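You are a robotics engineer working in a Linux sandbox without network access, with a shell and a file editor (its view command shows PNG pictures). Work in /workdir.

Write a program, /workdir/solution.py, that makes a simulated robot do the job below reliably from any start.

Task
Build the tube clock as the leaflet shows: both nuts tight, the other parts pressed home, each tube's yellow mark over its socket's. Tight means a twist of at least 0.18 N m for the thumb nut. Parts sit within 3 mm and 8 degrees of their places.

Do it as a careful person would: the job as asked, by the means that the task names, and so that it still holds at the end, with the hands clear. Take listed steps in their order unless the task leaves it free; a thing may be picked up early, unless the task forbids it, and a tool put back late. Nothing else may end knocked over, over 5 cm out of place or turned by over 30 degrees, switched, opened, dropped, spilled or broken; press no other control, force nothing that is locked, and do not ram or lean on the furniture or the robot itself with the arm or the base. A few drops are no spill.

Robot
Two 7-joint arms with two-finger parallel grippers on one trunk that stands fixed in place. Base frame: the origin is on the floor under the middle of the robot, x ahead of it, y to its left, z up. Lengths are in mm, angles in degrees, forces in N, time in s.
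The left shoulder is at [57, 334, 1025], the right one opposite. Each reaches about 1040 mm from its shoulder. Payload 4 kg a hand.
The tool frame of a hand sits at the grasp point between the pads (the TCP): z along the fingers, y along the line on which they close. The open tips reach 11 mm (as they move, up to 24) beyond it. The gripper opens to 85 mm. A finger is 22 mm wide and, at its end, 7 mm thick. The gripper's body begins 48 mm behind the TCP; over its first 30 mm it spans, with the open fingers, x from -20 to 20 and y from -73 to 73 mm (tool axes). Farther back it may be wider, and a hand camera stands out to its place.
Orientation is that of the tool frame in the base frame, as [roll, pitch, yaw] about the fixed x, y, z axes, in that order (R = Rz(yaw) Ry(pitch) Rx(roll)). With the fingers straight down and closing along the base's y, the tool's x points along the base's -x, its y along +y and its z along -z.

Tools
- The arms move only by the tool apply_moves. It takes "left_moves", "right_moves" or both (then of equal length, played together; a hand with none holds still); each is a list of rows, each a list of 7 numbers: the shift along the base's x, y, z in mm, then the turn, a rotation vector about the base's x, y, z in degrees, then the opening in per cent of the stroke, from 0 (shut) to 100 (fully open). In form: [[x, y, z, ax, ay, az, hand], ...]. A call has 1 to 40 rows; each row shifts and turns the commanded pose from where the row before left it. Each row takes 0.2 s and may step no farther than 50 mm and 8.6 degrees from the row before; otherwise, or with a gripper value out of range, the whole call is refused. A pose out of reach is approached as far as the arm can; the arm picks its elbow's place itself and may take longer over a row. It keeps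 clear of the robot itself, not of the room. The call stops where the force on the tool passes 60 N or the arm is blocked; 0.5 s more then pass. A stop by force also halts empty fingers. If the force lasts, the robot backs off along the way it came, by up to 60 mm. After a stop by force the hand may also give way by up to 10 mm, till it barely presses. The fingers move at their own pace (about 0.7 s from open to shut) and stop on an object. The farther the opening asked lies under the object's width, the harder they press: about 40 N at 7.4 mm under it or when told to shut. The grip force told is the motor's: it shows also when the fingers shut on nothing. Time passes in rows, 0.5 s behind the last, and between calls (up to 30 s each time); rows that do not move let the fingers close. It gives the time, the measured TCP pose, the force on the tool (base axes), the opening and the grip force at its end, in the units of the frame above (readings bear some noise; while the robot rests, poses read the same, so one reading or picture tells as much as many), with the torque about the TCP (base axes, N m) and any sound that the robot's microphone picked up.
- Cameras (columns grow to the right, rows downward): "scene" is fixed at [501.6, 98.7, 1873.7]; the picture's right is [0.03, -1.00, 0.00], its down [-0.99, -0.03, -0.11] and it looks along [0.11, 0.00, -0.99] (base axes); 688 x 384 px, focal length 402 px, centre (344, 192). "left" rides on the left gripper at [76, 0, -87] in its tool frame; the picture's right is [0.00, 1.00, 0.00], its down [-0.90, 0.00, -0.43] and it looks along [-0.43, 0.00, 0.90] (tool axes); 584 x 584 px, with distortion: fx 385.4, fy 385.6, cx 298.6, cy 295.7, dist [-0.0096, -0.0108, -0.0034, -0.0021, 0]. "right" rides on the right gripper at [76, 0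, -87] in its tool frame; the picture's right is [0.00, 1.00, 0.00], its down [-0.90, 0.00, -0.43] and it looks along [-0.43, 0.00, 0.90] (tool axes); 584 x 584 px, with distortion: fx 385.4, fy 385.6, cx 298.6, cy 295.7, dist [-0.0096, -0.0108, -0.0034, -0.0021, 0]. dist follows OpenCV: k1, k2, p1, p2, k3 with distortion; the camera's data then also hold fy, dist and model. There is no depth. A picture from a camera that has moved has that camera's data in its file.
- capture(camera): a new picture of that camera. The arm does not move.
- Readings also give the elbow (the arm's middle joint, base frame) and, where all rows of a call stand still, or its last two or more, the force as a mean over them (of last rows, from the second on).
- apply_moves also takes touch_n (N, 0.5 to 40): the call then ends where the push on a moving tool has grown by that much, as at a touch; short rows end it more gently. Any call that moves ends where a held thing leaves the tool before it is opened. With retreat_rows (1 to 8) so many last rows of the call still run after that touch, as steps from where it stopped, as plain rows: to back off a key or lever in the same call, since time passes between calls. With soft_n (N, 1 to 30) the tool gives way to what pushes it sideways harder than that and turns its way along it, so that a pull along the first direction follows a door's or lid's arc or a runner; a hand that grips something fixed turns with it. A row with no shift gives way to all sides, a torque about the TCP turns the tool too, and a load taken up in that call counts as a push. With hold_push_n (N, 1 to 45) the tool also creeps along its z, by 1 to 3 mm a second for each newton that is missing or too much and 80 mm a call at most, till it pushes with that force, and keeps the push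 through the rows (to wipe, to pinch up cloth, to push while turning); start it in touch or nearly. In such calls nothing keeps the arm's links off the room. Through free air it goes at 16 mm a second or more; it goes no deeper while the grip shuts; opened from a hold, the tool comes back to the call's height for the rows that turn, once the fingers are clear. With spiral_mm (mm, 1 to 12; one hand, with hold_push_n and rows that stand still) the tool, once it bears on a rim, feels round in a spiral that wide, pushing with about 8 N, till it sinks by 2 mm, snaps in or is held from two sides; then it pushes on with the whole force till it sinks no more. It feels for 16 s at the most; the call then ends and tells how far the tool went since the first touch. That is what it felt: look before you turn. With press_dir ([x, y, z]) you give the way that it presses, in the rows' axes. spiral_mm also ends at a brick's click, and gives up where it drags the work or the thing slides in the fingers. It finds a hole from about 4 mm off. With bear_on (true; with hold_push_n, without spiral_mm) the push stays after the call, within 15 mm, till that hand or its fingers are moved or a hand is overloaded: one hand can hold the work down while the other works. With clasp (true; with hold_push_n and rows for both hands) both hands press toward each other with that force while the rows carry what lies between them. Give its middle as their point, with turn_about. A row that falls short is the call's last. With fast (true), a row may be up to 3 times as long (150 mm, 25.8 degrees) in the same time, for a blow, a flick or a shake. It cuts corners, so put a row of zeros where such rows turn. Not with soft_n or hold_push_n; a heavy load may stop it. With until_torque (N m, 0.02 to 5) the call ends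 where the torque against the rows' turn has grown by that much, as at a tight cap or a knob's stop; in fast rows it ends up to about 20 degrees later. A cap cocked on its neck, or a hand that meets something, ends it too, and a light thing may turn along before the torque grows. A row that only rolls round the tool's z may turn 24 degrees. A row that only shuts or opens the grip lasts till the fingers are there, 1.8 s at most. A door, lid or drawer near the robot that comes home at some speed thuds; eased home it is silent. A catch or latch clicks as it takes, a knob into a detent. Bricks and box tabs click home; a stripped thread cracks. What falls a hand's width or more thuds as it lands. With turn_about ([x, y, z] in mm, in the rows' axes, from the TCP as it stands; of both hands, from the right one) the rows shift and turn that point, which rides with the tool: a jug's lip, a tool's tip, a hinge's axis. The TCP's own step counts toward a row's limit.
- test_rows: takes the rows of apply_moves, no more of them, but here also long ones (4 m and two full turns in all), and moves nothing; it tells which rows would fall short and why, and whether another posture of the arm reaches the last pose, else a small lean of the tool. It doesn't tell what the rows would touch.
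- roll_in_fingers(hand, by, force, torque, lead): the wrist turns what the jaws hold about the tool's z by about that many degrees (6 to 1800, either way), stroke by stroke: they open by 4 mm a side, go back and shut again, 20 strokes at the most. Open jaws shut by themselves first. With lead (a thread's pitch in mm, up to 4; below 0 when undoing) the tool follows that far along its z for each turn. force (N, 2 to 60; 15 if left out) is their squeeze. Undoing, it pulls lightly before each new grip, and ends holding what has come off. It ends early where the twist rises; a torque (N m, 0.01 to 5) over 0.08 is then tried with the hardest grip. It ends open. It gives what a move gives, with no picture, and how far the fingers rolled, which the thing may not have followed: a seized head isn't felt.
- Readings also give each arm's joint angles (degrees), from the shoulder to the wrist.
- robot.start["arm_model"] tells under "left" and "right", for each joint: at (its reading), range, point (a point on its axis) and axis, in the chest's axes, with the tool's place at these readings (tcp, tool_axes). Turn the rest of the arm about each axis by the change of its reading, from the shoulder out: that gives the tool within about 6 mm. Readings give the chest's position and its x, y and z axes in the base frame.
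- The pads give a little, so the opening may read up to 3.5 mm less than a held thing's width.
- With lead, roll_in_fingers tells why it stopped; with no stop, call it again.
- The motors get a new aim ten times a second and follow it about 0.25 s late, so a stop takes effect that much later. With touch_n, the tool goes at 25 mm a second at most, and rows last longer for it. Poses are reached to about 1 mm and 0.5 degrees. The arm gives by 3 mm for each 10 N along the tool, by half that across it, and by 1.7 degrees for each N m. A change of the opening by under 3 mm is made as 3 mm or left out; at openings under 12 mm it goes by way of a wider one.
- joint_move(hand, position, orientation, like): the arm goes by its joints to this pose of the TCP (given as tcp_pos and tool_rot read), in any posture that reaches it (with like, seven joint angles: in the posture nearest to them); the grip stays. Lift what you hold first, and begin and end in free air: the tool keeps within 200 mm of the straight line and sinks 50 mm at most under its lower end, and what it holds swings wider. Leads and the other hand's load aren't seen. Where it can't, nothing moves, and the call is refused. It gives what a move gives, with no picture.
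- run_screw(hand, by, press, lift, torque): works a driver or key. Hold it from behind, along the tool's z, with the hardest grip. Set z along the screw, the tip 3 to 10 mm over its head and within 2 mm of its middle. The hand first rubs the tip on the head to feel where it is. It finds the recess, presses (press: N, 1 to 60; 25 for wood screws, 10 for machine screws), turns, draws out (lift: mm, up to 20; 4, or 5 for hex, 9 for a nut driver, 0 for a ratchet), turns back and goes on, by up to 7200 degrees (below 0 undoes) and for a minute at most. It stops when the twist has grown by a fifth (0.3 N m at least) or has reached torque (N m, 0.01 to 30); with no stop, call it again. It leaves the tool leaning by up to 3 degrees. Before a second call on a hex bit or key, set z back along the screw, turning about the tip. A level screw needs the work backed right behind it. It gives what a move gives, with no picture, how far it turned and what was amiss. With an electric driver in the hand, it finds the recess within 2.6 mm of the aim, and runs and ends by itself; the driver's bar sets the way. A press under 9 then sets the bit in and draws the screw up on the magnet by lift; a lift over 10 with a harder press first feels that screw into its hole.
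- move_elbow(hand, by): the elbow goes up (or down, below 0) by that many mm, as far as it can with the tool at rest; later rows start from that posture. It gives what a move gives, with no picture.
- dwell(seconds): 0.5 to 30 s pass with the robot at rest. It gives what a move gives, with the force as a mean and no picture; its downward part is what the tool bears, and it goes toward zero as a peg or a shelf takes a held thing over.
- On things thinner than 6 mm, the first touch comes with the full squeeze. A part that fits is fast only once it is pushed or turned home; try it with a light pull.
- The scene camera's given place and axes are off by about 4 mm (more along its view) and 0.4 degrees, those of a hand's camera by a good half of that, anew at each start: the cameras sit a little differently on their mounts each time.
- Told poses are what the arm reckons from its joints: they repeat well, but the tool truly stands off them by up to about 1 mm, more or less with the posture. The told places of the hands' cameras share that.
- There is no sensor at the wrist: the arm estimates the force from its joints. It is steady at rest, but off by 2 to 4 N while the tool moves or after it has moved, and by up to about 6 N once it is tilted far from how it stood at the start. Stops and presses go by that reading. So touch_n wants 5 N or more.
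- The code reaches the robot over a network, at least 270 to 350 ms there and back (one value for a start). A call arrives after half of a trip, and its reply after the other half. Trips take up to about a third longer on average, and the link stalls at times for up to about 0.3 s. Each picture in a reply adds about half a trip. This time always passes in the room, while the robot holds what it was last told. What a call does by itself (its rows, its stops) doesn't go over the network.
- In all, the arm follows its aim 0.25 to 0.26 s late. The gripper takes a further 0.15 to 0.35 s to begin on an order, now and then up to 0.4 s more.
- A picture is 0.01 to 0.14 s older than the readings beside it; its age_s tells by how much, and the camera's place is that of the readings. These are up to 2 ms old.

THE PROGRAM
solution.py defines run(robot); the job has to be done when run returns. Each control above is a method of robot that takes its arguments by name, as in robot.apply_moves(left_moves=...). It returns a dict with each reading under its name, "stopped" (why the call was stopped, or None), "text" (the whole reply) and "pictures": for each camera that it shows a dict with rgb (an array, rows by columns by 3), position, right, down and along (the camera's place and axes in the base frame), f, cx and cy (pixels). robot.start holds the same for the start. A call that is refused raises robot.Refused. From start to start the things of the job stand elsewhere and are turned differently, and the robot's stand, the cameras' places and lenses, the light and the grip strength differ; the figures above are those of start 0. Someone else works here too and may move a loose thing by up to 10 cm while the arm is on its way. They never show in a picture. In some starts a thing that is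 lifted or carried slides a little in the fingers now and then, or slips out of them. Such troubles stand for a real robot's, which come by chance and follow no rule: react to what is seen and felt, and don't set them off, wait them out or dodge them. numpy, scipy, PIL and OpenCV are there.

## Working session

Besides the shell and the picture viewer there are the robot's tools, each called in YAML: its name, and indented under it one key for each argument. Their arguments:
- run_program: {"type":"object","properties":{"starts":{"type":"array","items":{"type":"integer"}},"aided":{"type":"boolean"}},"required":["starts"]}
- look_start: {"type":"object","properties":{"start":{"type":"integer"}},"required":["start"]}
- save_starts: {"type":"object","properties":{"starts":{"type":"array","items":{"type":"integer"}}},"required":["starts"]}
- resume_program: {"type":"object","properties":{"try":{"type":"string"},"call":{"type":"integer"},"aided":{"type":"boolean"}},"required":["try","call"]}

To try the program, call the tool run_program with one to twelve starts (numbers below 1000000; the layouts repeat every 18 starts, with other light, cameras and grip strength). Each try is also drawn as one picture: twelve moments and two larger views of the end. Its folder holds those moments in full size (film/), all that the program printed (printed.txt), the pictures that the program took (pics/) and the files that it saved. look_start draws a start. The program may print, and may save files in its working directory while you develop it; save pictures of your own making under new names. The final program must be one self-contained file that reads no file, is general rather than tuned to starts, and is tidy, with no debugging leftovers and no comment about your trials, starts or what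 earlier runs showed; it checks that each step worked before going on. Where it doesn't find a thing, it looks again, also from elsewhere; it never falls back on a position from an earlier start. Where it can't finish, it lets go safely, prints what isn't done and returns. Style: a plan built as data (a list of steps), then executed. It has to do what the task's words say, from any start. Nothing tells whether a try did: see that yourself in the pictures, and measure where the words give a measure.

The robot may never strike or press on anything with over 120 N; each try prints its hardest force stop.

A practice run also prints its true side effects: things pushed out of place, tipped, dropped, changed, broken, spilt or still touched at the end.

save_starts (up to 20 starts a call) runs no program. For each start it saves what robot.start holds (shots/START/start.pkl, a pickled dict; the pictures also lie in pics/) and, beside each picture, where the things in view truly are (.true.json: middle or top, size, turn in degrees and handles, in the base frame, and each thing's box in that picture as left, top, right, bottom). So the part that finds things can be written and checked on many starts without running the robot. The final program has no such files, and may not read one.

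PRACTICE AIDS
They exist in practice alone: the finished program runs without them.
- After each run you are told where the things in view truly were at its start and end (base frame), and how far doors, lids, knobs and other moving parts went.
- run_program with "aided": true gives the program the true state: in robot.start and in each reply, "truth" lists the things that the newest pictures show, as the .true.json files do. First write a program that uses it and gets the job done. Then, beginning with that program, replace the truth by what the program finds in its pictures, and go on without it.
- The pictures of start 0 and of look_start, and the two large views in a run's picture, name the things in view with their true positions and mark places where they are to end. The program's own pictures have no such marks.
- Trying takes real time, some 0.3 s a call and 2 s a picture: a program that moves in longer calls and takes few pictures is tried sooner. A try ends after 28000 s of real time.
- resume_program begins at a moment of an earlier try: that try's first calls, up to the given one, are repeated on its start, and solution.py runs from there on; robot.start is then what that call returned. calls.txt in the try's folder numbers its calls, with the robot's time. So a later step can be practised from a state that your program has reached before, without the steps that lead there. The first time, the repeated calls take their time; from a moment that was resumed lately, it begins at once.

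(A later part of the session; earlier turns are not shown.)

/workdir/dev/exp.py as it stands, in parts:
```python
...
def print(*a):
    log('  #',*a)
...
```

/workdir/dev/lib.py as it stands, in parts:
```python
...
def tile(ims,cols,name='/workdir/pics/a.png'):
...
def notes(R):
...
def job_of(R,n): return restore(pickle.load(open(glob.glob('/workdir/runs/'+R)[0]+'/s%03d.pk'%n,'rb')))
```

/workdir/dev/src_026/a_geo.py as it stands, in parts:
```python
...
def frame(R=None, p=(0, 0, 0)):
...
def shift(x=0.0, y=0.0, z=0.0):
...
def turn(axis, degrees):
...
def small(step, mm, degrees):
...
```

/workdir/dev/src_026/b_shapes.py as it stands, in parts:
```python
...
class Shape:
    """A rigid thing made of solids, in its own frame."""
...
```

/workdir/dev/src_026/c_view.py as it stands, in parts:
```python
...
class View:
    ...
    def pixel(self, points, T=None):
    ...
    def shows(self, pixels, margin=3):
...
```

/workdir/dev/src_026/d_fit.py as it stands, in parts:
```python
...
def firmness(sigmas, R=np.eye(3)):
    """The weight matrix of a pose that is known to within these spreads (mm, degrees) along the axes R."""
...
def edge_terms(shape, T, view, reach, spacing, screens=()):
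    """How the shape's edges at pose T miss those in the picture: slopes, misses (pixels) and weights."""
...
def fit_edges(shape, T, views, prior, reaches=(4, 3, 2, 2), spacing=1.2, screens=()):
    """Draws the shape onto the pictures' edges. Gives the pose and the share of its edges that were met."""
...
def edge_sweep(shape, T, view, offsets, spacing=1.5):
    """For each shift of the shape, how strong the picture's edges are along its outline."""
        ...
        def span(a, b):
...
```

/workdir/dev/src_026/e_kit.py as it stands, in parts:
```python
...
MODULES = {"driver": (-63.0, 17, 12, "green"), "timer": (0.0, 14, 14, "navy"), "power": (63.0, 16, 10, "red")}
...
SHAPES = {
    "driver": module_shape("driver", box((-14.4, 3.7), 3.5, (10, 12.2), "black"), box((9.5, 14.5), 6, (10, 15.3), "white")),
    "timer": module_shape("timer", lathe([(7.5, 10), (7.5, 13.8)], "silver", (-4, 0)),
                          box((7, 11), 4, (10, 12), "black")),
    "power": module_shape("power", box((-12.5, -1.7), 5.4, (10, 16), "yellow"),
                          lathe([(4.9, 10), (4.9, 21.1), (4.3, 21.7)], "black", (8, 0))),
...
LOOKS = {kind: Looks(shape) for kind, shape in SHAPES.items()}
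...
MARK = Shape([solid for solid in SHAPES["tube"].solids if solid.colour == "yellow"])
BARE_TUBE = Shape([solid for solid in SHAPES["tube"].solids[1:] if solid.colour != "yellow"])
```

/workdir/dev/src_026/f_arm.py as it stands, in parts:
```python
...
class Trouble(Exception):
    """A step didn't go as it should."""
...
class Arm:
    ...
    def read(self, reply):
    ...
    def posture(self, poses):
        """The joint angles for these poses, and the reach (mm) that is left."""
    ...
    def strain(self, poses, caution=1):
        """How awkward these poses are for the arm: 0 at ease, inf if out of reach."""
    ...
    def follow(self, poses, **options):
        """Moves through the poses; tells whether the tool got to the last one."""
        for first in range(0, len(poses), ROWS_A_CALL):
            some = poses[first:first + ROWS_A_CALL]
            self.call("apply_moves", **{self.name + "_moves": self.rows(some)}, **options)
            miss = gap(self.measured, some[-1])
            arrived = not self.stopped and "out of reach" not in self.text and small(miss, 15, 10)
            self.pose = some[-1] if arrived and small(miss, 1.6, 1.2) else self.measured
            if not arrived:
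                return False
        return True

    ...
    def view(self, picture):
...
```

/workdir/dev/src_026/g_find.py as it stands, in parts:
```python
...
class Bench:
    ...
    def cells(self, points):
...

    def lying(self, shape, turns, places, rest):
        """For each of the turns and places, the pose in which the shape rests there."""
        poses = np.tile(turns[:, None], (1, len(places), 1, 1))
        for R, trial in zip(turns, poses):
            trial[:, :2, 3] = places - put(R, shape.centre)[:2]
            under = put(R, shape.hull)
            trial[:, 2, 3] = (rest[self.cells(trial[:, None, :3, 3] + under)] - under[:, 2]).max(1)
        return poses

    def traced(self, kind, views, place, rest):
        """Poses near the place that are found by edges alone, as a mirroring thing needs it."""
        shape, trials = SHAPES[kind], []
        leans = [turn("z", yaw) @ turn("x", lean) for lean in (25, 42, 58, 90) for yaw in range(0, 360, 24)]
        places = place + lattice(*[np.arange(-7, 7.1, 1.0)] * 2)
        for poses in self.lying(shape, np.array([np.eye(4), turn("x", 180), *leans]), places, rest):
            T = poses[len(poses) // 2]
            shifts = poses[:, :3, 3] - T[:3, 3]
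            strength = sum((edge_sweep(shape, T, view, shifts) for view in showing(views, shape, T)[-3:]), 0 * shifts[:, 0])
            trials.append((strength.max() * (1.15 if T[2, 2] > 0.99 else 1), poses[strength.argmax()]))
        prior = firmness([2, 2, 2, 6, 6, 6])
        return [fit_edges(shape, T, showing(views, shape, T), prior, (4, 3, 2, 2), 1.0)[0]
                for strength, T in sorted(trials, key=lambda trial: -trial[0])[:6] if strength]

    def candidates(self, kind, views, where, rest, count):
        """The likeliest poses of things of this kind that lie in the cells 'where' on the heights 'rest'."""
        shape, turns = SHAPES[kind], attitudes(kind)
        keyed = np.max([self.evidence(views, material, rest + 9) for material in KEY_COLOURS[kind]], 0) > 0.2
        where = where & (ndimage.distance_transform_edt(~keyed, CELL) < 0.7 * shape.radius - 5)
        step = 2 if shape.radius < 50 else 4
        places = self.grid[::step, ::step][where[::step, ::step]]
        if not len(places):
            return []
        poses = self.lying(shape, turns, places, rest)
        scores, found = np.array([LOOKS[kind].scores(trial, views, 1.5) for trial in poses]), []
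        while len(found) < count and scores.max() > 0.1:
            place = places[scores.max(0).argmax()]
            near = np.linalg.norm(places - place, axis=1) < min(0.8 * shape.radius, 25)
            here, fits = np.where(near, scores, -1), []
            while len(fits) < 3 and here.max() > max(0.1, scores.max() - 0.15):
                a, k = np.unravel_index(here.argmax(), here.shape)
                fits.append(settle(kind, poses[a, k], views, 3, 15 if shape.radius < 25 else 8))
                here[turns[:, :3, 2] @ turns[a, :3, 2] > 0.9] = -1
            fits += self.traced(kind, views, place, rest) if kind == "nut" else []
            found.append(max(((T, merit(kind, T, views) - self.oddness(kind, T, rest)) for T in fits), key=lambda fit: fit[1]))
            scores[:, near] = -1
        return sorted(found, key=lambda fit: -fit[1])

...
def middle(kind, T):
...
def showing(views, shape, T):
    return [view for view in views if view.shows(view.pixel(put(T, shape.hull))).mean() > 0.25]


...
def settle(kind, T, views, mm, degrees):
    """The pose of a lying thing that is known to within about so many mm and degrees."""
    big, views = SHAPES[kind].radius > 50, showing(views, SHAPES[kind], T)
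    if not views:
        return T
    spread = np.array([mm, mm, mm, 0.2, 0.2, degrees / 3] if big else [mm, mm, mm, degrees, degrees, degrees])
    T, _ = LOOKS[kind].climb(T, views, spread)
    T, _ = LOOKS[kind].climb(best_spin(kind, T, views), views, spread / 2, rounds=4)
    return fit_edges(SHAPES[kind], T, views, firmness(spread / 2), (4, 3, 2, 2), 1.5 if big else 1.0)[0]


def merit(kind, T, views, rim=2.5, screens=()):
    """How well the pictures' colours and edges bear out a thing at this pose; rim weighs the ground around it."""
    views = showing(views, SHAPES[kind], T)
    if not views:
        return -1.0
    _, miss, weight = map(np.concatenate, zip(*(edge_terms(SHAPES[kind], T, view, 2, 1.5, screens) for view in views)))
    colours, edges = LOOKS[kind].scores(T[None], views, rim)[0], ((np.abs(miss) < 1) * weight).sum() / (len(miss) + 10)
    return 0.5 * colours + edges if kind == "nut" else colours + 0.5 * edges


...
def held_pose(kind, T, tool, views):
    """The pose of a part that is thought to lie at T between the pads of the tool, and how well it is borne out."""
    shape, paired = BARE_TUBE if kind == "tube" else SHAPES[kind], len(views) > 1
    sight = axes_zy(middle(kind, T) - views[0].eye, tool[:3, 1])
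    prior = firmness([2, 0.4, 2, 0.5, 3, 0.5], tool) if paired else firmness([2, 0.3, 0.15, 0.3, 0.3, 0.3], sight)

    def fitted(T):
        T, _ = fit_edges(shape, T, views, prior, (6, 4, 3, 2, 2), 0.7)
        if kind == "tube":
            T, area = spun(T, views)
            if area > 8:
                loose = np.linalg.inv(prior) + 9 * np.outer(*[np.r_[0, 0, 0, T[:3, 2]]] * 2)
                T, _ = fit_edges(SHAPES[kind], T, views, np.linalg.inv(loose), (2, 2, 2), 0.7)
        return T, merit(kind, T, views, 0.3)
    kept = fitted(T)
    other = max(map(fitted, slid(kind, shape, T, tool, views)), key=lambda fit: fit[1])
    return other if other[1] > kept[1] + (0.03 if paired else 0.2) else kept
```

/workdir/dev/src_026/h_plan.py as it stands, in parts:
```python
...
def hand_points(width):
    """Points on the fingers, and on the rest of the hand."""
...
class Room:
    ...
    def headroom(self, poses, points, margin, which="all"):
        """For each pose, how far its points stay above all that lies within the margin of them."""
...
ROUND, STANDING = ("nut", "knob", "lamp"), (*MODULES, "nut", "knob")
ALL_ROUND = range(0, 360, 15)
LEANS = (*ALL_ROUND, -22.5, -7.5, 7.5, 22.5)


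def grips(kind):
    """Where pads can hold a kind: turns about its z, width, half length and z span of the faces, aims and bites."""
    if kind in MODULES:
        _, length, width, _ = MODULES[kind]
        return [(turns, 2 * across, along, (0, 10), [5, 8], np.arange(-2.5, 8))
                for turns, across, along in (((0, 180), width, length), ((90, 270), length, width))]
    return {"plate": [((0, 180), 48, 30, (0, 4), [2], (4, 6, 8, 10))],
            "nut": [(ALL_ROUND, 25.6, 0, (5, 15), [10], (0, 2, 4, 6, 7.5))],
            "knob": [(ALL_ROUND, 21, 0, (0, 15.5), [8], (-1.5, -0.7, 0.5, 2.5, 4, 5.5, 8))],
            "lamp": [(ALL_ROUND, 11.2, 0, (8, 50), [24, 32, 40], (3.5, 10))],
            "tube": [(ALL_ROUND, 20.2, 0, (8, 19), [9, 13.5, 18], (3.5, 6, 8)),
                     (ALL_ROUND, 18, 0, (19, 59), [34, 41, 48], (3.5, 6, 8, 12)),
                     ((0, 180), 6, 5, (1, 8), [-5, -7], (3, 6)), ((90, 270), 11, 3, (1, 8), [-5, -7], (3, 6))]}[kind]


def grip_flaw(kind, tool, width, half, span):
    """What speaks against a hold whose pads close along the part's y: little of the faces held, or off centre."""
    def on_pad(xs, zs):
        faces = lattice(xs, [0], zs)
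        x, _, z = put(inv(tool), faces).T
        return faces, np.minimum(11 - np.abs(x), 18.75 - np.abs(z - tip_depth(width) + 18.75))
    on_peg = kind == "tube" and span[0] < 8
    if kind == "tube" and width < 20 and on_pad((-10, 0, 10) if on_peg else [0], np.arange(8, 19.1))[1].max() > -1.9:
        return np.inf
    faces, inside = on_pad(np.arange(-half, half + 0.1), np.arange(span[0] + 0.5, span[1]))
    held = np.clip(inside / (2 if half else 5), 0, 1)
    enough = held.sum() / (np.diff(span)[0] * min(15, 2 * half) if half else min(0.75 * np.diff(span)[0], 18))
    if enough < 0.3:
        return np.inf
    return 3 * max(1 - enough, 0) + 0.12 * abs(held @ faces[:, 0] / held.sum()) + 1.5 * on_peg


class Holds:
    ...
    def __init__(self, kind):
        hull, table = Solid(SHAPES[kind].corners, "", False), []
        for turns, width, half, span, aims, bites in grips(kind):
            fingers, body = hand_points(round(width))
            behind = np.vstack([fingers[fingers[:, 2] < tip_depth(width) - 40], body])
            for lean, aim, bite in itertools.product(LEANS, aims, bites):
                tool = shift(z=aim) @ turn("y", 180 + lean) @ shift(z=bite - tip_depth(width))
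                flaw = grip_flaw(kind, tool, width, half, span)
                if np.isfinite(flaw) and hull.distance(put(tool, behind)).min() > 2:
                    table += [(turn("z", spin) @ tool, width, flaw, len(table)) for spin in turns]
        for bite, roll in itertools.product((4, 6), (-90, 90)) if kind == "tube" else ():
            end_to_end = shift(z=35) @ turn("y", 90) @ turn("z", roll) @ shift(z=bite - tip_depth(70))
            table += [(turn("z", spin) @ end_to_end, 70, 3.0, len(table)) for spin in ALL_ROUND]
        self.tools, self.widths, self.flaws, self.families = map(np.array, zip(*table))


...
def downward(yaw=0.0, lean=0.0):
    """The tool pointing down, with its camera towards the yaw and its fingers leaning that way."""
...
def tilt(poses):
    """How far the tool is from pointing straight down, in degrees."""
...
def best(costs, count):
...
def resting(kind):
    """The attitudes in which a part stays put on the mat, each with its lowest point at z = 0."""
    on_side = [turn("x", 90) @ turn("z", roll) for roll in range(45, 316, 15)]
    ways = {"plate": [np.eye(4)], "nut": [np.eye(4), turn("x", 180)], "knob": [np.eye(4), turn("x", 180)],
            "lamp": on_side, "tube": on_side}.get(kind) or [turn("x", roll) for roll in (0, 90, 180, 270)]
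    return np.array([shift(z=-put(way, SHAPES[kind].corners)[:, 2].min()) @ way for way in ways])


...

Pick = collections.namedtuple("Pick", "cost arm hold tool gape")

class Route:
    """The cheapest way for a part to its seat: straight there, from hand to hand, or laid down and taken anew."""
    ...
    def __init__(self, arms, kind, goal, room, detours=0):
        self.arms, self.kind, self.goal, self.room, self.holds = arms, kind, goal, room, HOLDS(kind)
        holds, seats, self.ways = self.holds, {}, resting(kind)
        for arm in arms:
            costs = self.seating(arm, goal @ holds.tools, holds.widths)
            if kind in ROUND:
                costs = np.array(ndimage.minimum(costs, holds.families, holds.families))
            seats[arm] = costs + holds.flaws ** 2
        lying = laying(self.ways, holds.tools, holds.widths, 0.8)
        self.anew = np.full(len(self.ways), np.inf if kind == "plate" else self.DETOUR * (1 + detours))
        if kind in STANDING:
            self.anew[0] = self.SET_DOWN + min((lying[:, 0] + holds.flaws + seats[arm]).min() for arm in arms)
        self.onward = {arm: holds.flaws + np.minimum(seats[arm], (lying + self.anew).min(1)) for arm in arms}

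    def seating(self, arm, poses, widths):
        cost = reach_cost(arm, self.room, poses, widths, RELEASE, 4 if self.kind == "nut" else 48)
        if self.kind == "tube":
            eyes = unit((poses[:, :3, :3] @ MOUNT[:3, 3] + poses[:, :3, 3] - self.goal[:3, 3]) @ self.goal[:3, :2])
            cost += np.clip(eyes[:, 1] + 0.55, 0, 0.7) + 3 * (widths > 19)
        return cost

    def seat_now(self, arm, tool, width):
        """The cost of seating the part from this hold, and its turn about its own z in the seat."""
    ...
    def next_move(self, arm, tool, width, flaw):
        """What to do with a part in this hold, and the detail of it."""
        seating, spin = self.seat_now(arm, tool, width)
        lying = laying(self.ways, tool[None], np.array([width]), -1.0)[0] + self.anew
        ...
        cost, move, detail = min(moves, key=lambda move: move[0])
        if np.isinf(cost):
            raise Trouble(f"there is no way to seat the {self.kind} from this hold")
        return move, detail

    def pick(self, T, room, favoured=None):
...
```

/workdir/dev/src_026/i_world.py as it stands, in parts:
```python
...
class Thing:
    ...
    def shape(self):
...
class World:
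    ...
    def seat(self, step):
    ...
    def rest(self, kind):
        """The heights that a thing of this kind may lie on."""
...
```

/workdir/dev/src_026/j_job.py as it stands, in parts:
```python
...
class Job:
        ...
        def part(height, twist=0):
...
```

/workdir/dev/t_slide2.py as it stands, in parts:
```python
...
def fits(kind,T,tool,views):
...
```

```bash
cd /workdir; cat > /tmp/ed.py <<'E'
import re
def sub(f,a,b,n=1):
    p='/workdir/dev/src/'+f; s=open(p).read()
    assert s.count(a)==n,(f,s.count(a),a[:70]); open(p,'w').write(s.replace(a,b))
E
cat > /tmp/e1.py <<'E'
exec(open('/tmp/ed.py').read())
# ---- finding
sub('g_find.py','''    def lying(self, shape, turns, places, rest):
        """For each of the turns and places, the pose in which the shape rests there."""
        poses = np.tile(turns[:, None], (1, len(places), 1, 1))
        for R, trial in zip(turns, poses):
            trial[:, :2, 3] = places - put(R, shape.centre)[:2]
            under = put(R, shape.hull)
            trial[:, 2, 3] = (rest[self.cells(trial[:, None, :3, 3] + under)] - under[:, 2]).max(1)
        return poses
''','''    def lying(self, shape, way, places, rest):
        """For each of the places, the pose in which the shape rests there in this attitude."""
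        poses, under = np.tile(way, (len(places), 1, 1)), put(way, shape.hull)
        poses[:, :2, 3] = places - put(way, shape.centre)[:2]
        poses[:, 2, 3] = (rest[self.cells(poses[:, None, :3, 3] + under)] - under[:, 2]).max(1)
        return poses
''')
sub('g_find.py','''        for poses in self.lying(shape, np.array([np.eye(4), turn("x", 180), *leans]), places, rest):
            T =''','''        for way in (np.eye(4), turn("x", 180), *leans):
            poses = self.lying(shape, way, places, rest)
            T =''')
sub('g_find.py','''        poses = self.lying(shape, turns, places, rest)
        scores, found = np.array([LOOKS[kind].scores(trial, views, 1.5) for trial in poses]), []
''','''        scores, found = np.array([LOOKS[kind].scores(self.lying(shape, way, places, rest), views, 1.5) for way in turns]), []
''')
sub('g_find.py','''                fits.append(settle(kind, poses[a, k], views, 3, 15 if shape.radius < 25 else 8))
''','''                T = self.lying(shape, turns[a], places[[k]], rest)[0]
                fits.append(settle(kind, T, views, 3, 15 if shape.radius < 25 else 8))
''')
sub('g_find.py','''    return [view for view in views if view.shows(view.pixel(put(T, shape.hull))).mean() > 0.25]
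''','''    points = put(T, shape.centre + np.vstack([share * (shape.hull - shape.centre) for share in (0.4, 0.7, 1)]))
    return [view for view in views if view.shows(view.pixel(points)).mean() > 0.25]
''')
sub('g_find.py','''    return fit_edges(SHAPES[kind], T, views, firmness(spread / 2), (4, 3, 2, 2), 1.5 if big else 1.0)[0]


def merit(kind, T, views, rim=2.5, screens=()):
    """How well the pictures' colours and edges bear out a thing at this pose; rim weighs the ground around it."""
    views = showing(views, SHAPES[kind], T)
    if not views:
        return -1.0
    _, miss, weight = map(np.concatenate, zip(*(edge_terms(SHAPES[kind], T, view, 2, 1.5, screens) for view in views)))
    colours, edges = LOOKS[kind].scores(T[None], views, rim)[0], ((np.abs(miss) < 1) * weight).sum() / (len(miss) + 10)
    return 0.5 * colours + edges if kind == "nut" else colours + 0.5 * edges
''','''    T, _ = fit_edges(SHAPES[kind], T, views, firmness(spread / 2), (4, 3, 2, 2), 1.5 if big else 1.0)
    if kind == "plate":
        slides = np.arange(-110, 110, 0.5)[:, None] * T[:3, 0]
        T = shift(*slides[sum(edge_sweep(PLATE_HOLES, T, view, slides, 0.7) for view in views).argmax()]) @ T
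        T, _ = fit_edges(SHAPES[kind], T, views, firmness(spread / 2), (3, 2, 2), 1.5)
    return T


def support(kind, T, views, rim, screens=()):
    """How well the pictures' colours, and how well their edges, bear out a thing at this pose."""
    views = showing(views, SHAPES[kind], T)
    if not views:
        return np.array([-1.0, 0.0])
    _, miss, weight = map(np.concatenate, zip(*(edge_terms(SHAPES[kind], T, view, 2, 1.5, screens) for view in views)))
    return np.array([LOOKS[kind].scores(T[None], views, rim)[0], ((np.abs(miss) < 1) * weight).sum() / (len(miss) + 10)])


def merit(kind, T, views, rim=2.5, screens=()):
    """How sure it is that a thing has this pose; rim weighs the ground around it."""
    return support(kind, T, views, rim, screens) @ ((0.5, 1) if kind == "nut" else (1, 0.5))
''')
sub('g_find.py','''    prior = firmness([2, 0.4, 2, 0.5, 3, 0.5], tool) if paired else firmness([2, 0.3, 0.15, 0.3, 0.3, 0.3], sight)
''','''    prior = firmness([2, 0.4, 2, 0.5, 3, 0.5], tool) if paired else firmness([2, 0.3, 0.15, 0.3, 0.3, 0.3], sight)
    if kind == "plate":
        prior += firmness([99, 99, 99, 0.02, 99, 0.05], T)
''')
sub('g_find.py','''        return T, merit(kind, T, views, 0.3)
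''','''        return T, support(kind, T, views, 0.3) @ (0.25, 1)
''')
sub('g_find.py','(0.03 if paired else 0.2)','(0.04 if paired else 0.2)')
sub('e_kit.py','''BARE_TUBE =''','''PLATE_HOLES = Shape(SHAPES["plate"].solids[1:])
BARE_TUBE =''')
# ---- arm
sub('f_arm.py','some[-1] if arrived and small(miss, 1.6, 1.2) else self.measured','some[-1] if arrived else self.measured')
sub('f_arm.py','''            miss = gap(self.measured, some[-1])
            arrived = not self.stopped and "out of reach" not in self.text and small(miss, 15, 10)
''','''            arrived = not self.stopped and "out of reach" not in self.text and small(gap(self.measured, some[-1]), 15, 10)
''')
# ---- planning
sub('h_plan.py','''LEANS = (*ALL_ROUND, -22.5, -7.5, 7.5, 22.5)
''','''LEANS, FINE_LEANS = (*ALL_ROUND, -22.5, -7.5, 7.5, 22.5), (*ALL_ROUND, *(a + b for a in (0, 180) for b in (-26, -20, -7.5, 7.5, 20, 26)))
''')
sub('h_plan.py','itertools.product(LEANS, aims, bites)','itertools.product(FINE_LEANS if kind in MODULES else LEANS, aims, bites)')
sub('h_plan.py','[2], (4, 6, 8, 10))','[2], (1.5, 4, 6, 8, 10))')
sub('h_plan.py','''    enough = held.sum() / (np.diff(span)[0] * min(15, 2 * half) if half else min(0.75 * np.diff(span)[0], 18))
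''','''    height = span[1] - span[0]
    enough = held.sum() / (height * min(20 if kind == "plate" else 15, 2 * half) if half else min(0.75 * height, 18))
''')
sub('h_plan.py','''    """The attitudes in which a part stays put on the mat, each with its lowest point at z = 0."""
    on_side = [turn("x", 90) @ turn("z", roll) for roll in range(45, 316, 15)]
    ways = {"plate": [np.eye(4)], "nut": [np.eye(4), turn("x", 180)], "knob": [np.eye(4), turn("x", 180)],
            "lamp": on_side, "tube": on_side}.get(kind) or [turn("x", roll) for roll in (0, 90, 180, 270)]
''','''    """The attitudes in which a part stays put on the mat, or rocks upright, each with its lowest point at z = 0."""
    on_side = [turn("x", 90) @ turn("z", roll) for roll in range(45, 316, 15)]
    on_end = [np.eye(4), turn("x", 180), *(turn("x", 25) @ turn("z", spin) for spin in ALL_ROUND)]
    ways = {"plate": [np.eye(4)], "nut": on_end, "knob": on_end, "lamp": on_side,
            "tube": on_side}.get(kind) or [turn("x", roll) for roll in (0, 90, 180, 270)]
''')
sub('h_plan.py','''Pick = collections''','''def anyhow(arm):
    """Of the attitudes that the hand can give its part near the mat, the one from which the part has least far to fall."""
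    points = np.vstack([arm.part.shape.corners, put(inv(arm.grasp), np.vstack(hand_points(round(arm.held))))])
    ways = [downward(0, lean) @ frame(arm.grasp[:3, :3]) for lean in range(-50, 51, 10)]
    ways = [shift(z=-put(way, points)[:, 2].min()) @ way for way in ways]
    return min(ways, key=lambda way: middle(arm.part.kind, way)[2])


Pick = collections''')
sub('h_plan.py','''        if kind in STANDING:
            self.anew[0] = self.SET_DOWN + min((lying[:, 0] + holds.flaws + seats[arm]).min() for arm in arms)
''','''        self.upright = {arm: (lying[:, 0] + holds.flaws + seats[arm]).min() for arm in arms}
        if kind in STANDING:
            standing = self.ways[:, 2, 2] > 0.9
            self.anew[standing] = self.SET_DOWN + min(self.upright.values()) + 20 * (1 - self.ways[standing, 2, 2])
''')
sub('h_plan.py','''        if self.kind == "tube":
            eyes =''','''        cost += arm.strain(shift(z=25) @ poses) / 4
        if self.kind == "tube":
            eyes =''')
sub('h_plan.py','''        if np.isinf(cost):
            raise Trouble(f"there is no way to seat the {self.kind} from this hold")
        return move, detail
''','''        return (move, detail) if np.isfinite(cost) else ("lay down", anyhow(arm))
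''')
E
python3 /tmp/e1.py; grep -n "room(" dev/src/*.py | cut -c1-150
```

```text
dev/src/h_plan.py:59:    def headroom(self, poses, points, margin, which="all"):
dev/src/h_plan.py:81:                cost[left[self.headroom(poses[left], points, margin, which) < height]] += price
dev/src/h_plan.py:321:        if all(room.headroom((poses[k] @ tool @ shift(z=back))[None], np.vstack(hand_points(round(min(width + GAPE, STROKE)))), 
dev/src/h_plan.py:340:    cost[left[(apart < 24) | (room.headroom(poses[left], np.vstack(hand_points(STROKE)), 22) < 15)]] = np.inf
dev/src/h_plan.py:365:        free = np.cumprod(level & (room.headroom(shift(*12 * way) @ moves @ T, core, 0) > 0)) > 0
dev/src/i_world.py:35:    def room(self, but=None, step=None):
dev/src/j_job.py:28:        room, poses = self.world.room() if self.world.base else None, None
dev/src/j_job.py:32:            if level == 1100 or room is None or room.headroom(np.array(across), points, 22).min() > 12:
dev/src/j_job.py:63:        lack = 8 - self.world.room().headroom(T[None], self.outline(arm), 8)[0]
dev/src/j_job.py:137:        for place in vantages(watcher, step.kind, T, tools, arm.held, base, world.room())[:6]:
dev/src/j_job.py:164:        ways = [(route.pick(thing.pose, world.room(thing)), thing) for thing in world.loose if thing.kind == route.kind]
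dev/src/j_job.py:183:            pick = route.pick(thing.pose, world.room(thing), last.tool)
dev/src/j_job.py:194:            room = self.world.room(thing)
dev/src/j_job.py:256:        place = meeting(giver, part.kind, (inv(planned), tool), (giver.held, width), self.world.room())
dev/src/j_job.py:293:        room, grid = world.room(), world.bench.grid[::12, ::12].reshape(-1, 2)
dev/src/j_job.py:368:        cost = reach_cost(arm, world.room(step=step), tools, np.zeros(len(tools)), 0, 20)
dev/src/j_job.py:433:            return Route(self.arms, step.kind, self.world.seat(step), self.world.room(step=step), detours)
```

```bash
cd /workdir; for s in 13 15 18 27 11; do echo $s; awk '/== state/{st=$4" "$5" "$6} /# confirm/{gsub(/np.float64|[()]/,""); sub(/  # confirm/,""); print substr(st,1,8),$0}' runs/026_start$s/log.txt | sed 's/  */ /g' | awk 'NR%1==0' | cut -c1-110 | tail -16 | awk '/tube|nut/ || NR%3==0'; done | head -60
```

```text
13
power mo [ 0. 0. 0.6 -0.4 -0.4 0.3] 0.45 [0.45, 0.33] True
thumb nu [ 0.4 -0.2 0.7 0.7 -0.5 -0.1] 0.95 [0.93, 0.83] True
lamp 1 r [ 0.3 -0.6 0.1 -0.5 -0.2 -0.1] 0.95 [0.83, 0.9] True
tube 1 r [-0.3 -0.1 -0. 0.1 0.2 -0. ] 0.71 [0.71, 0.6] 51.11828361119266 True
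tube 2 r [-0.4 0.1 0. 0. 0.5 -0.3] 0.79 [0.73, 0.72] 28.233536454137 True
tube 3 r [-0.5 0.1 0. 0.3 0.8 0. ] 0.77 [0.63, 0.79] 41.176221142344374 True
tube 4 r [-0.3 -0.2 -0.1 0.3 0.2 -0.1] 0.63 [0.63, 0.53] 45.86986044681945 True
tube 5 r [-0.2 -0.3 0.1 0.1 0.1 0.1] 0.67 [0.63, 0.61] 43.00797153730207 True
tube 6 r [-0.3 0. 0.3 0.1 0.3 -0.3] 0.76 [0.68, 0.71] 37.558038293131546 True
15
power mo [ 0. 0. 0.6 0.1 0.3 -0.2] 0.61 [0.59, 0.52] True
thumb nu [ 0.2 0. 0.6 1.3 -0.4 0. ] 1.06 [0.93, 1.03] True
lamp 1 r [ 0.5 0. -0.1 0.1 -0.6 0.1] 0.96 [0.86, 0.89] True
tube 1 r [-0.5 -0.1 0.1 -0.1 0. 0.3] 0.74 [0.66, 0.72] 53.84062351118714 True
tube 2 r [-0.1 -0.1 0. -0.7 0.2 -0. ] 0.6 [0.41, 0.71] 27.440739432675496 True
tube 3 r [-0.3 0.3 0.1 0.2 0.3 0.5] 0.78 [0.71, 0.72] 25.599351455730623 True
tube 4 r [-0.3 0.1 -0. 0.5 0.2 0.2] 0.72 [0.59, 0.73] 25.61503455427504 True
tube 5 r [-0.5 0.2 -0.1 0.5 0.8 0.1] 0.72 [0.71, 0.59] 36.19314840569576 True
tube 6 r [-0. -0.3 -0.2 -0.3 -0. -0.1] 0.72 [0.71, 0.6] 39.77537216685224 True
18
power mo [-0. -0. 0.7 -0.1 0.4 -0.1] 0.52 [0.51, 0.39] True
thumb nu [ 0.9 -0.4 1.1 0.5 -0.4 0.1] 0.95 [0.85, 0.92] True
lamp 1 r [-0.3 0.2 -0.1 0.3 0.8 -0.1] 0.88 [0.77, 0.82] True
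tube 1 r [-0.4 -0.1 0. 0.1 0.4 -0.2] 0.73 [0.73, 0.62] 52.06720071700025 True
tube 2 r [-0.2 -0.2 -0. -0.6 0.3 0.3] 0.65 [0.5, 0.71] 26.63691684677762 True
tube 3 r [-0.3 0.3 0. 0.5 0.7 0.1] 0.75 [0.65, 0.74] 34.16813770123162 True
tube 4 r [-0.4 0. 0. 0.2 0.6 -0. ] 0.71 [0.61, 0.69] 33.78855394451412 True
tube 5 r [ 0.4 -0.1 -0.4 0. -0.5 0. ] 0.69 [0.67, 0.59] 35.08250896619057 True
tube 6 r [-0.4 0.2 0.1 0.3 0.4 -0.3] 0.8 [0.73, 0.74] 42.899570808670774 True
27
power mo [ 0.1 -0.1 0.7 0.1 0. -0.1] 0.52 [0.57, 0.34] True
thumb nu [-0.2 -0.2 0.5 1.3 -0. -0.2] 1.04 [0.91, 1.02] True
lamp 1 r [-0.3 -0.6 0.2 -0.9 0.6 0. ] 1.0 [0.87, 0.95] True
tube 1 r [-0.6 0.2 0.2 -0.1 0.4 -0.1] 0.73 [0.65, 0.71] 60.10396272212967 True
tube 2 r [-0.2 -0.2 -0.1 0. -0.1 0.1] 0.7 [0.7, 0.59] 43.03962462750015 True
tube 3 r [-0.2 0.3 0.1 0.5 0.2 0.6] 0.79 [0.77, 0.66] 29.3670356491219 True
tube 4 r [-0.4 0.1 -0. 0.6 0.6 0.1] 0.78 [0.71, 0.72] 35.49040760350579 True
tube 5 r [-0.2 0.2 -0.2 1. 0.3 0.1] 0.62 [0.57, 0.56] 28.79511398691964 True
tube 6 r [-0.4 0. 0.2 0.3 0.5 -0.2] 0.67 [0.72, 0.5] 35.18263431009007 True
11
cover pl [ 0.3 -0.4 0.5 0.1 -0. 0. ] 0.84 [-1.0, 0.84] True
knob 1 r [ 0.2 0.1 0.3 -0. -0.6 -0.1] 0.85 [0.6, 0.96] True
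lamp 2 r [ 0.3 0.5 -0.1 0.6 -0.4 -0.1] 1.0 [0.89, 0.92] True
tube 1 r [-0.3 -0. 0. 0.1 0. 0.3] 0.69 [0.6, 0.69] 49.951206493299715 True
tube 2 r [ 0.1 -0.1 -0. -0.2 -0.1 0.2] 0.61 [0.42, 0.72] 27.383742569834624 True
tube 3 r [-0.5 0.2 0.1 0.4 0.8 -0. ] 0.77 [0.66, 0.75] 35.330940430948026 True
tube 4 r [-0.4 -0. 0.1 -0. 0.4 0.2] 0.74 [0.62, 0.75] 27.06190860373367 True
tube 5 r [-0.1 -0.2 0.1 0.2 -0.1 0. ] 0.61 [0.55, 0.59] 31.417940862219172 True
tube 6 r [ 0. -0.1 -0.2 0.1 -0.2 0.3] 0.61 [0.56, 0.55] 36.48055332288951 True
```

```bash
cd /workdir; awk '/== state [0-9]+ power/{on=1} /== state [0-9]+ cover/{on=0} on' runs/026_start23/log.txt | grep -E '^  (move|pick|#|locate)|touch_n' | uniq | cut -c1-110 | awk '/pick/{p=$0; next} {if(p)print p; p=""; print}' | head -24; grep -h -A2 -E 'hold_push_n=32' runs/026_start{13,18}/log.txt | grep -E '^[0-9]' | cut -c1-110 | head -4;  grep -h -A6 -E 'hold_push_n=32' runs/026_start18/log.txt | grep -E '^[0-9]' | cut -c1-130 | tail -9
```

```text
  pick 14.6 right tilt 4 w 32 gape 16.0 flaw 0.2 0s
  locate 107 power 8 [-0.2 -0.  -1.3 -0.3 -1.1  0.1] 1.02 err [-0.1 -0.4 -0.9] tilt 115/115 yaw 25.0/25 0s
  pick 14.7 right tilt 5 w 32 gape 16.0 flaw 0.2 0s
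  locate 109 power 8 [-0.  -0.3  2.  -0.7 -0.2 -0.3] 1.0 err [-0.2 -0.7  1.3] tilt 115/114 yaw 25.0/24 0s
  pick 14.6 right tilt 6 w 32 gape 16.0 flaw 1.5 0s
111 apply r touch_n=8 [652.7, -379.9, 784.4] F [-0.1, -0.2, 0.7] M [0.03, -0.21, 0.24] w 48.5 0 J [10, 77, -4,
  move pass
121 apply l touch_n=8 [572.4, 64.2, 875.7] F [1.9, 3.2, 0.6] M [0.33, 0.03, -0.13] w 36.5 0 J [-68, 77, 3, 55,
  move lay down
  pick 3.4 right tilt 15 w 20 gape 16.0 flaw 0.9 0s
132 apply l touch_n=5 [596.5, 76.3, 789.6] F [-0.5, 2.0, 1.0] M [-0.21, -0.23, -0.03] w 19.9 44 J [-42, 70, 39
  pick 3.4 right tilt 15 w 20 gape 16.0 flaw 0.9 0s
  locate 137 power 8 [-1.  -0.3  0.2 -0.  -0.  -0. ] 1.01 err [-0.1 -0.3  0.1] tilt 0/0 yaw 150.0/150 1s
  pick 3.4 right tilt 15 w 20 gape 16.0 flaw 0.9 0s
  locate 139 power 8 [-0.2  0.1  0.5  0.1  0.1 -0.2] 0.97 err [-0.3 -0.2  0.5] tilt 0/0 yaw 150.0/150 0s
  pick 3.4 right tilt 15 w 20 gape 16.0 flaw 0.9 0s
141 apply r touch_n=8 [592.3, 78.1, 788.9] F [2.1, 0.3, -0.2] M [0.05, 0.23, 0.1] w 35.5 0 J [-20, 57, 36, 64,
  move lay down
  pick 3.4 right tilt 15 w 20 gape 16.0 flaw 0.9 0s
148 apply r touch_n=5 [666.7, -137.6, 789.0] F [1.9, -1.3, -2.2] M [0.12, 0.0, 0.1] w 19.9 43 J [-19, 74, 38, 
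  pick 3.4 right tilt 15 w 20 gape 16.0 flaw 0.9 0s
  locate 152 power 8 [ 1.6  0.   0.2  0.   0.  -0.1] 1.04 err [0.6 0.  0.1] tilt 0/0 yaw 150.0/150 0s
  pick 3.4 right tilt 15 w 20 gape 16.0 flaw 0.9 0s
  locate 154 power 8 [-0.3 -0.   0.4 -0.   0.1 -0. ] 1.0 err [ 0.3 -0.   0.5] tilt 0/0 yaw 150.0/150 1s
85 apply l hold_push_n=32 press_dir=[0, 0, -1] [688.9, 112.6, 819.6] F [-11.1, 4.1, 27.7] M [0.35, 0.36, 0.25]
111 apply l hold_push_n=32 press_dir=[0, 0, -1] [688.8, 50.3, 820.1] F [-8.4, 5.2, 26.9] M [0.21, 0.64, 0.02] 
138 apply r hold_push_n=32 press_dir=[0, 0, -1] [689.2, -14.3, 822.8] F [-9.5, -4.8, 26.6] M [-0.33, 0.22, 0.1
265 apply l hold_push_n=32 press_dir=[0, 0, -1] [688.2, 82.5, 852.9] F [-9.1, 4.4, 26.8] M [0.25, 0.42, 0.12] 
539 apply r hold_push_n=32 press_dir=[0, 0, -1] [632.3, 34.8, 854.3] F [-9.1, -4.7, 28.2] M [0.03, 0.55, 0.11] w 18.8 24 J [-31, 4
540 apply r [632.2, 34.8, 854.3] F [0.7, 0.0, -0.9] w 25.6 0 J [-31, 40, 28, 80, 74] t 1717
541 apply r [633.1, 33.1, 869.4] F [0.1, 0.2, -0.2] w 25.6 0 J [-31, 39, 28, 82, 75] t 1719
594 apply l hold_push_n=32 press_dir=[0, 0, -1] [632.3, -23.5, 853.7] F [-6.4, 5.4, 27.8] M [0.14, 0.48, -0.1] w 18.8 25 J [-64, 4
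595 apply l [633.0, -24.0, 853.4] F [1.4, 1.4, 3.0] w 25.6 0 J [-63, 41, 58, 88, 55] t 1855
596 apply l [633.1, -23.2, 874.5] F [1.9, 0.3, -0.6] w 25.6 0 J [-63, 40, 57, 90, 56] t 1857
635 apply r hold_push_n=32 press_dir=[0, 0, -1] [631.9, -52.7, 852.8] F [-8.0, -5.2, 25.6] M [0.03, 0.43, 0.19] w 18.8 25 J [-13, 
636 apply r [632.6, -52.2, 852.5] F [0.1, 0.2, 0.0] w 25.6 0 J [-13, 57, 12, 69, 93] t 1960
637 apply r [632.0, -52.4, 872.9] F [-0.3, 1.4, -0.1] w 25.6 0 J [-14, 56, 11, 71, 93] t 1962
```

```bash
cd /workdir; cat > /tmp/d.py <<'E'
exec(open('/workdir/dev/lib.py').read())
job=job_of('026_start23',104); w=job.world; step=PLAN[2]; arm=job.arms[1]
t=time.time(); route=Route(job.arms,'power',w.seat(step),w.room(step=step)); h=route.holds; print(time.time()-t,len(h.tools),route.upright.values())
room=route.room
for a in job.arms:
    c=route.seating(a,w.seat(step)@h.tools,h.widths)
    for k in best(c+h.flaws**2,6):
        P=w.seat(step)@h.tools[k]; print(a.name,k,c[k].round(1),h.flaws[k].round(1),h.widths[k],round(tilt(P)),P[:3,3].round(1),P[:3,2].round(2),a.posture(P)[1].round(),a.strain(P).round(1))
for nt in notes('026_start23'):
    if nt[1]=='grasp' and nt[2]=='power' and 140<nt[0]<250:
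        P=w.seat(step)@inv(nt[4]); f,b=hand_points(27); tips=hand_points(20)[0]
        print(nt[0],P[:3,3].round(1),P[:3,2].round(2),route.seat_now(arm,inv(nt[4]),20)[0].round(1),arm.posture(P)[1].round(),room.headroom(P[None],np.vstack([f,tips[tips[:,2]>5]]),0,'known'),room.headroom(P[None],b,3,'known'))
E
python3 /tmp/d.py
```

```text
0.5079035758972168 2916 dict_values([np.float64(5.410472303736047), np.float64(5.095033685325186)])
left 1066 1.7 1.4 20 20 [740.   -5.9 821.1] [ 0.   -0.34 -0.94] 12.0 0.6
left 1169 1.7 1.4 20 20 [740.   -5.9 821.1] [ 0.   -0.34 -0.94] 12.0 0.6
left 1030 1.5 2.0 20 26 [740.   -3.4 821.1] [ 0.   -0.44 -0.9 ] 23.0 0.2
left 1205 1.5 2.0 20 26 [740.   -3.4 821.1] [ 0.   -0.44 -0.9 ] 23.0 0.2
left 1064 1.7 1.9 20 20 [740.   -5.5 822. ] [ 0.   -0.34 -0.94] 12.0 0.6
left 1167 1.7 1.9 20 20 [740.   -5.5 822. ] [ 0.   -0.34 -0.94] 12.0 0.6
right 1067 1.4 1.4 20 20 [740.  -19.8 821.1] [-0.    0.34 -0.94] 20.0 0.3
right 1168 1.4 1.4 20 20 [740.  -19.8 821.1] [-0.    0.34 -0.94] 20.0 0.3
right 1031 1.2 2.0 20 26 [740.  -22.2 821.1] [-0.    0.44 -0.9 ] 30.0 0.0
right 1204 1.2 2.0 20 26 [740.  -22.2 821.1] [-0.    0.44 -0.9 ] 30.0 0.0
right 1065 1.4 1.9 20 20 [740.  -20.2 822. ] [-0.    0.34 -0.94] 20.0 0.3
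right 1166 1.4 1.9 20 20 [740.  -20.2 822. ] [-0.    0.34 -0.94] 20.0 0.3
144 [740.1 -18.  820.5] [-0.    0.26 -0.97] inf 10.0 [2.83] [35.48]
146 [740.1 -18.  820.7] [-0.    0.26 -0.97] inf 10.0 [2.98] [35.65]
159 [740.1 -17.9 820.4] [-0.    0.26 -0.97] inf 10.0 [2.71] [35.36]
161 [740.1 -17.8 820.4] [-0.    0.26 -0.97] inf 10.0 [2.73] [35.42]
174 [740.  -17.9 820.5] [-0.    0.26 -0.97] inf 10.0 [2.86] [35.5]
176 [740.  -17.8 820.6] [-0.    0.26 -0.97] inf 10.0 [2.98] [35.65]
189 [740.1 -17.7 819.9] [-0.    0.26 -0.97] inf 10.0 [2.18] [34.84]
191 [740.1 -17.7 820. ] [-0.    0.26 -0.97] inf 10.0 [2.27] [34.96]
204 [740.1 -17.6 820.4] [-0.    0.26 -0.97] inf 10.0 [2.73] [35.39]
206 [740.1 -17.6 820.5] [-0.    0.25 -0.97] inf 10.0 [2.85] [35.53]
219 [740.1 -17.5 819.9] [-0.    0.26 -0.97] inf 10.0 [2.21] [34.86]
221 [740.1 -17.4 820. ] [-0.    0.26 -0.97] inf 10.0 [2.36] [35.05]
237 [740.1 -18.1 820.7] [-0.    0.26 -0.97] inf 10.0 [3.02] [35.67]
241 [740.  -17.6 821. ] [-0.    0.24 -0.97] inf 7.0 [3.39] [36.54]
244 [740.  -17.7 821. ] [-0.    0.25 -0.97] inf 8.0 [3.4] [36.32]
247 [740.  -17.8 821. ] [-0.    0.25 -0.97] inf 9.0 [3.38] [36.17]
```

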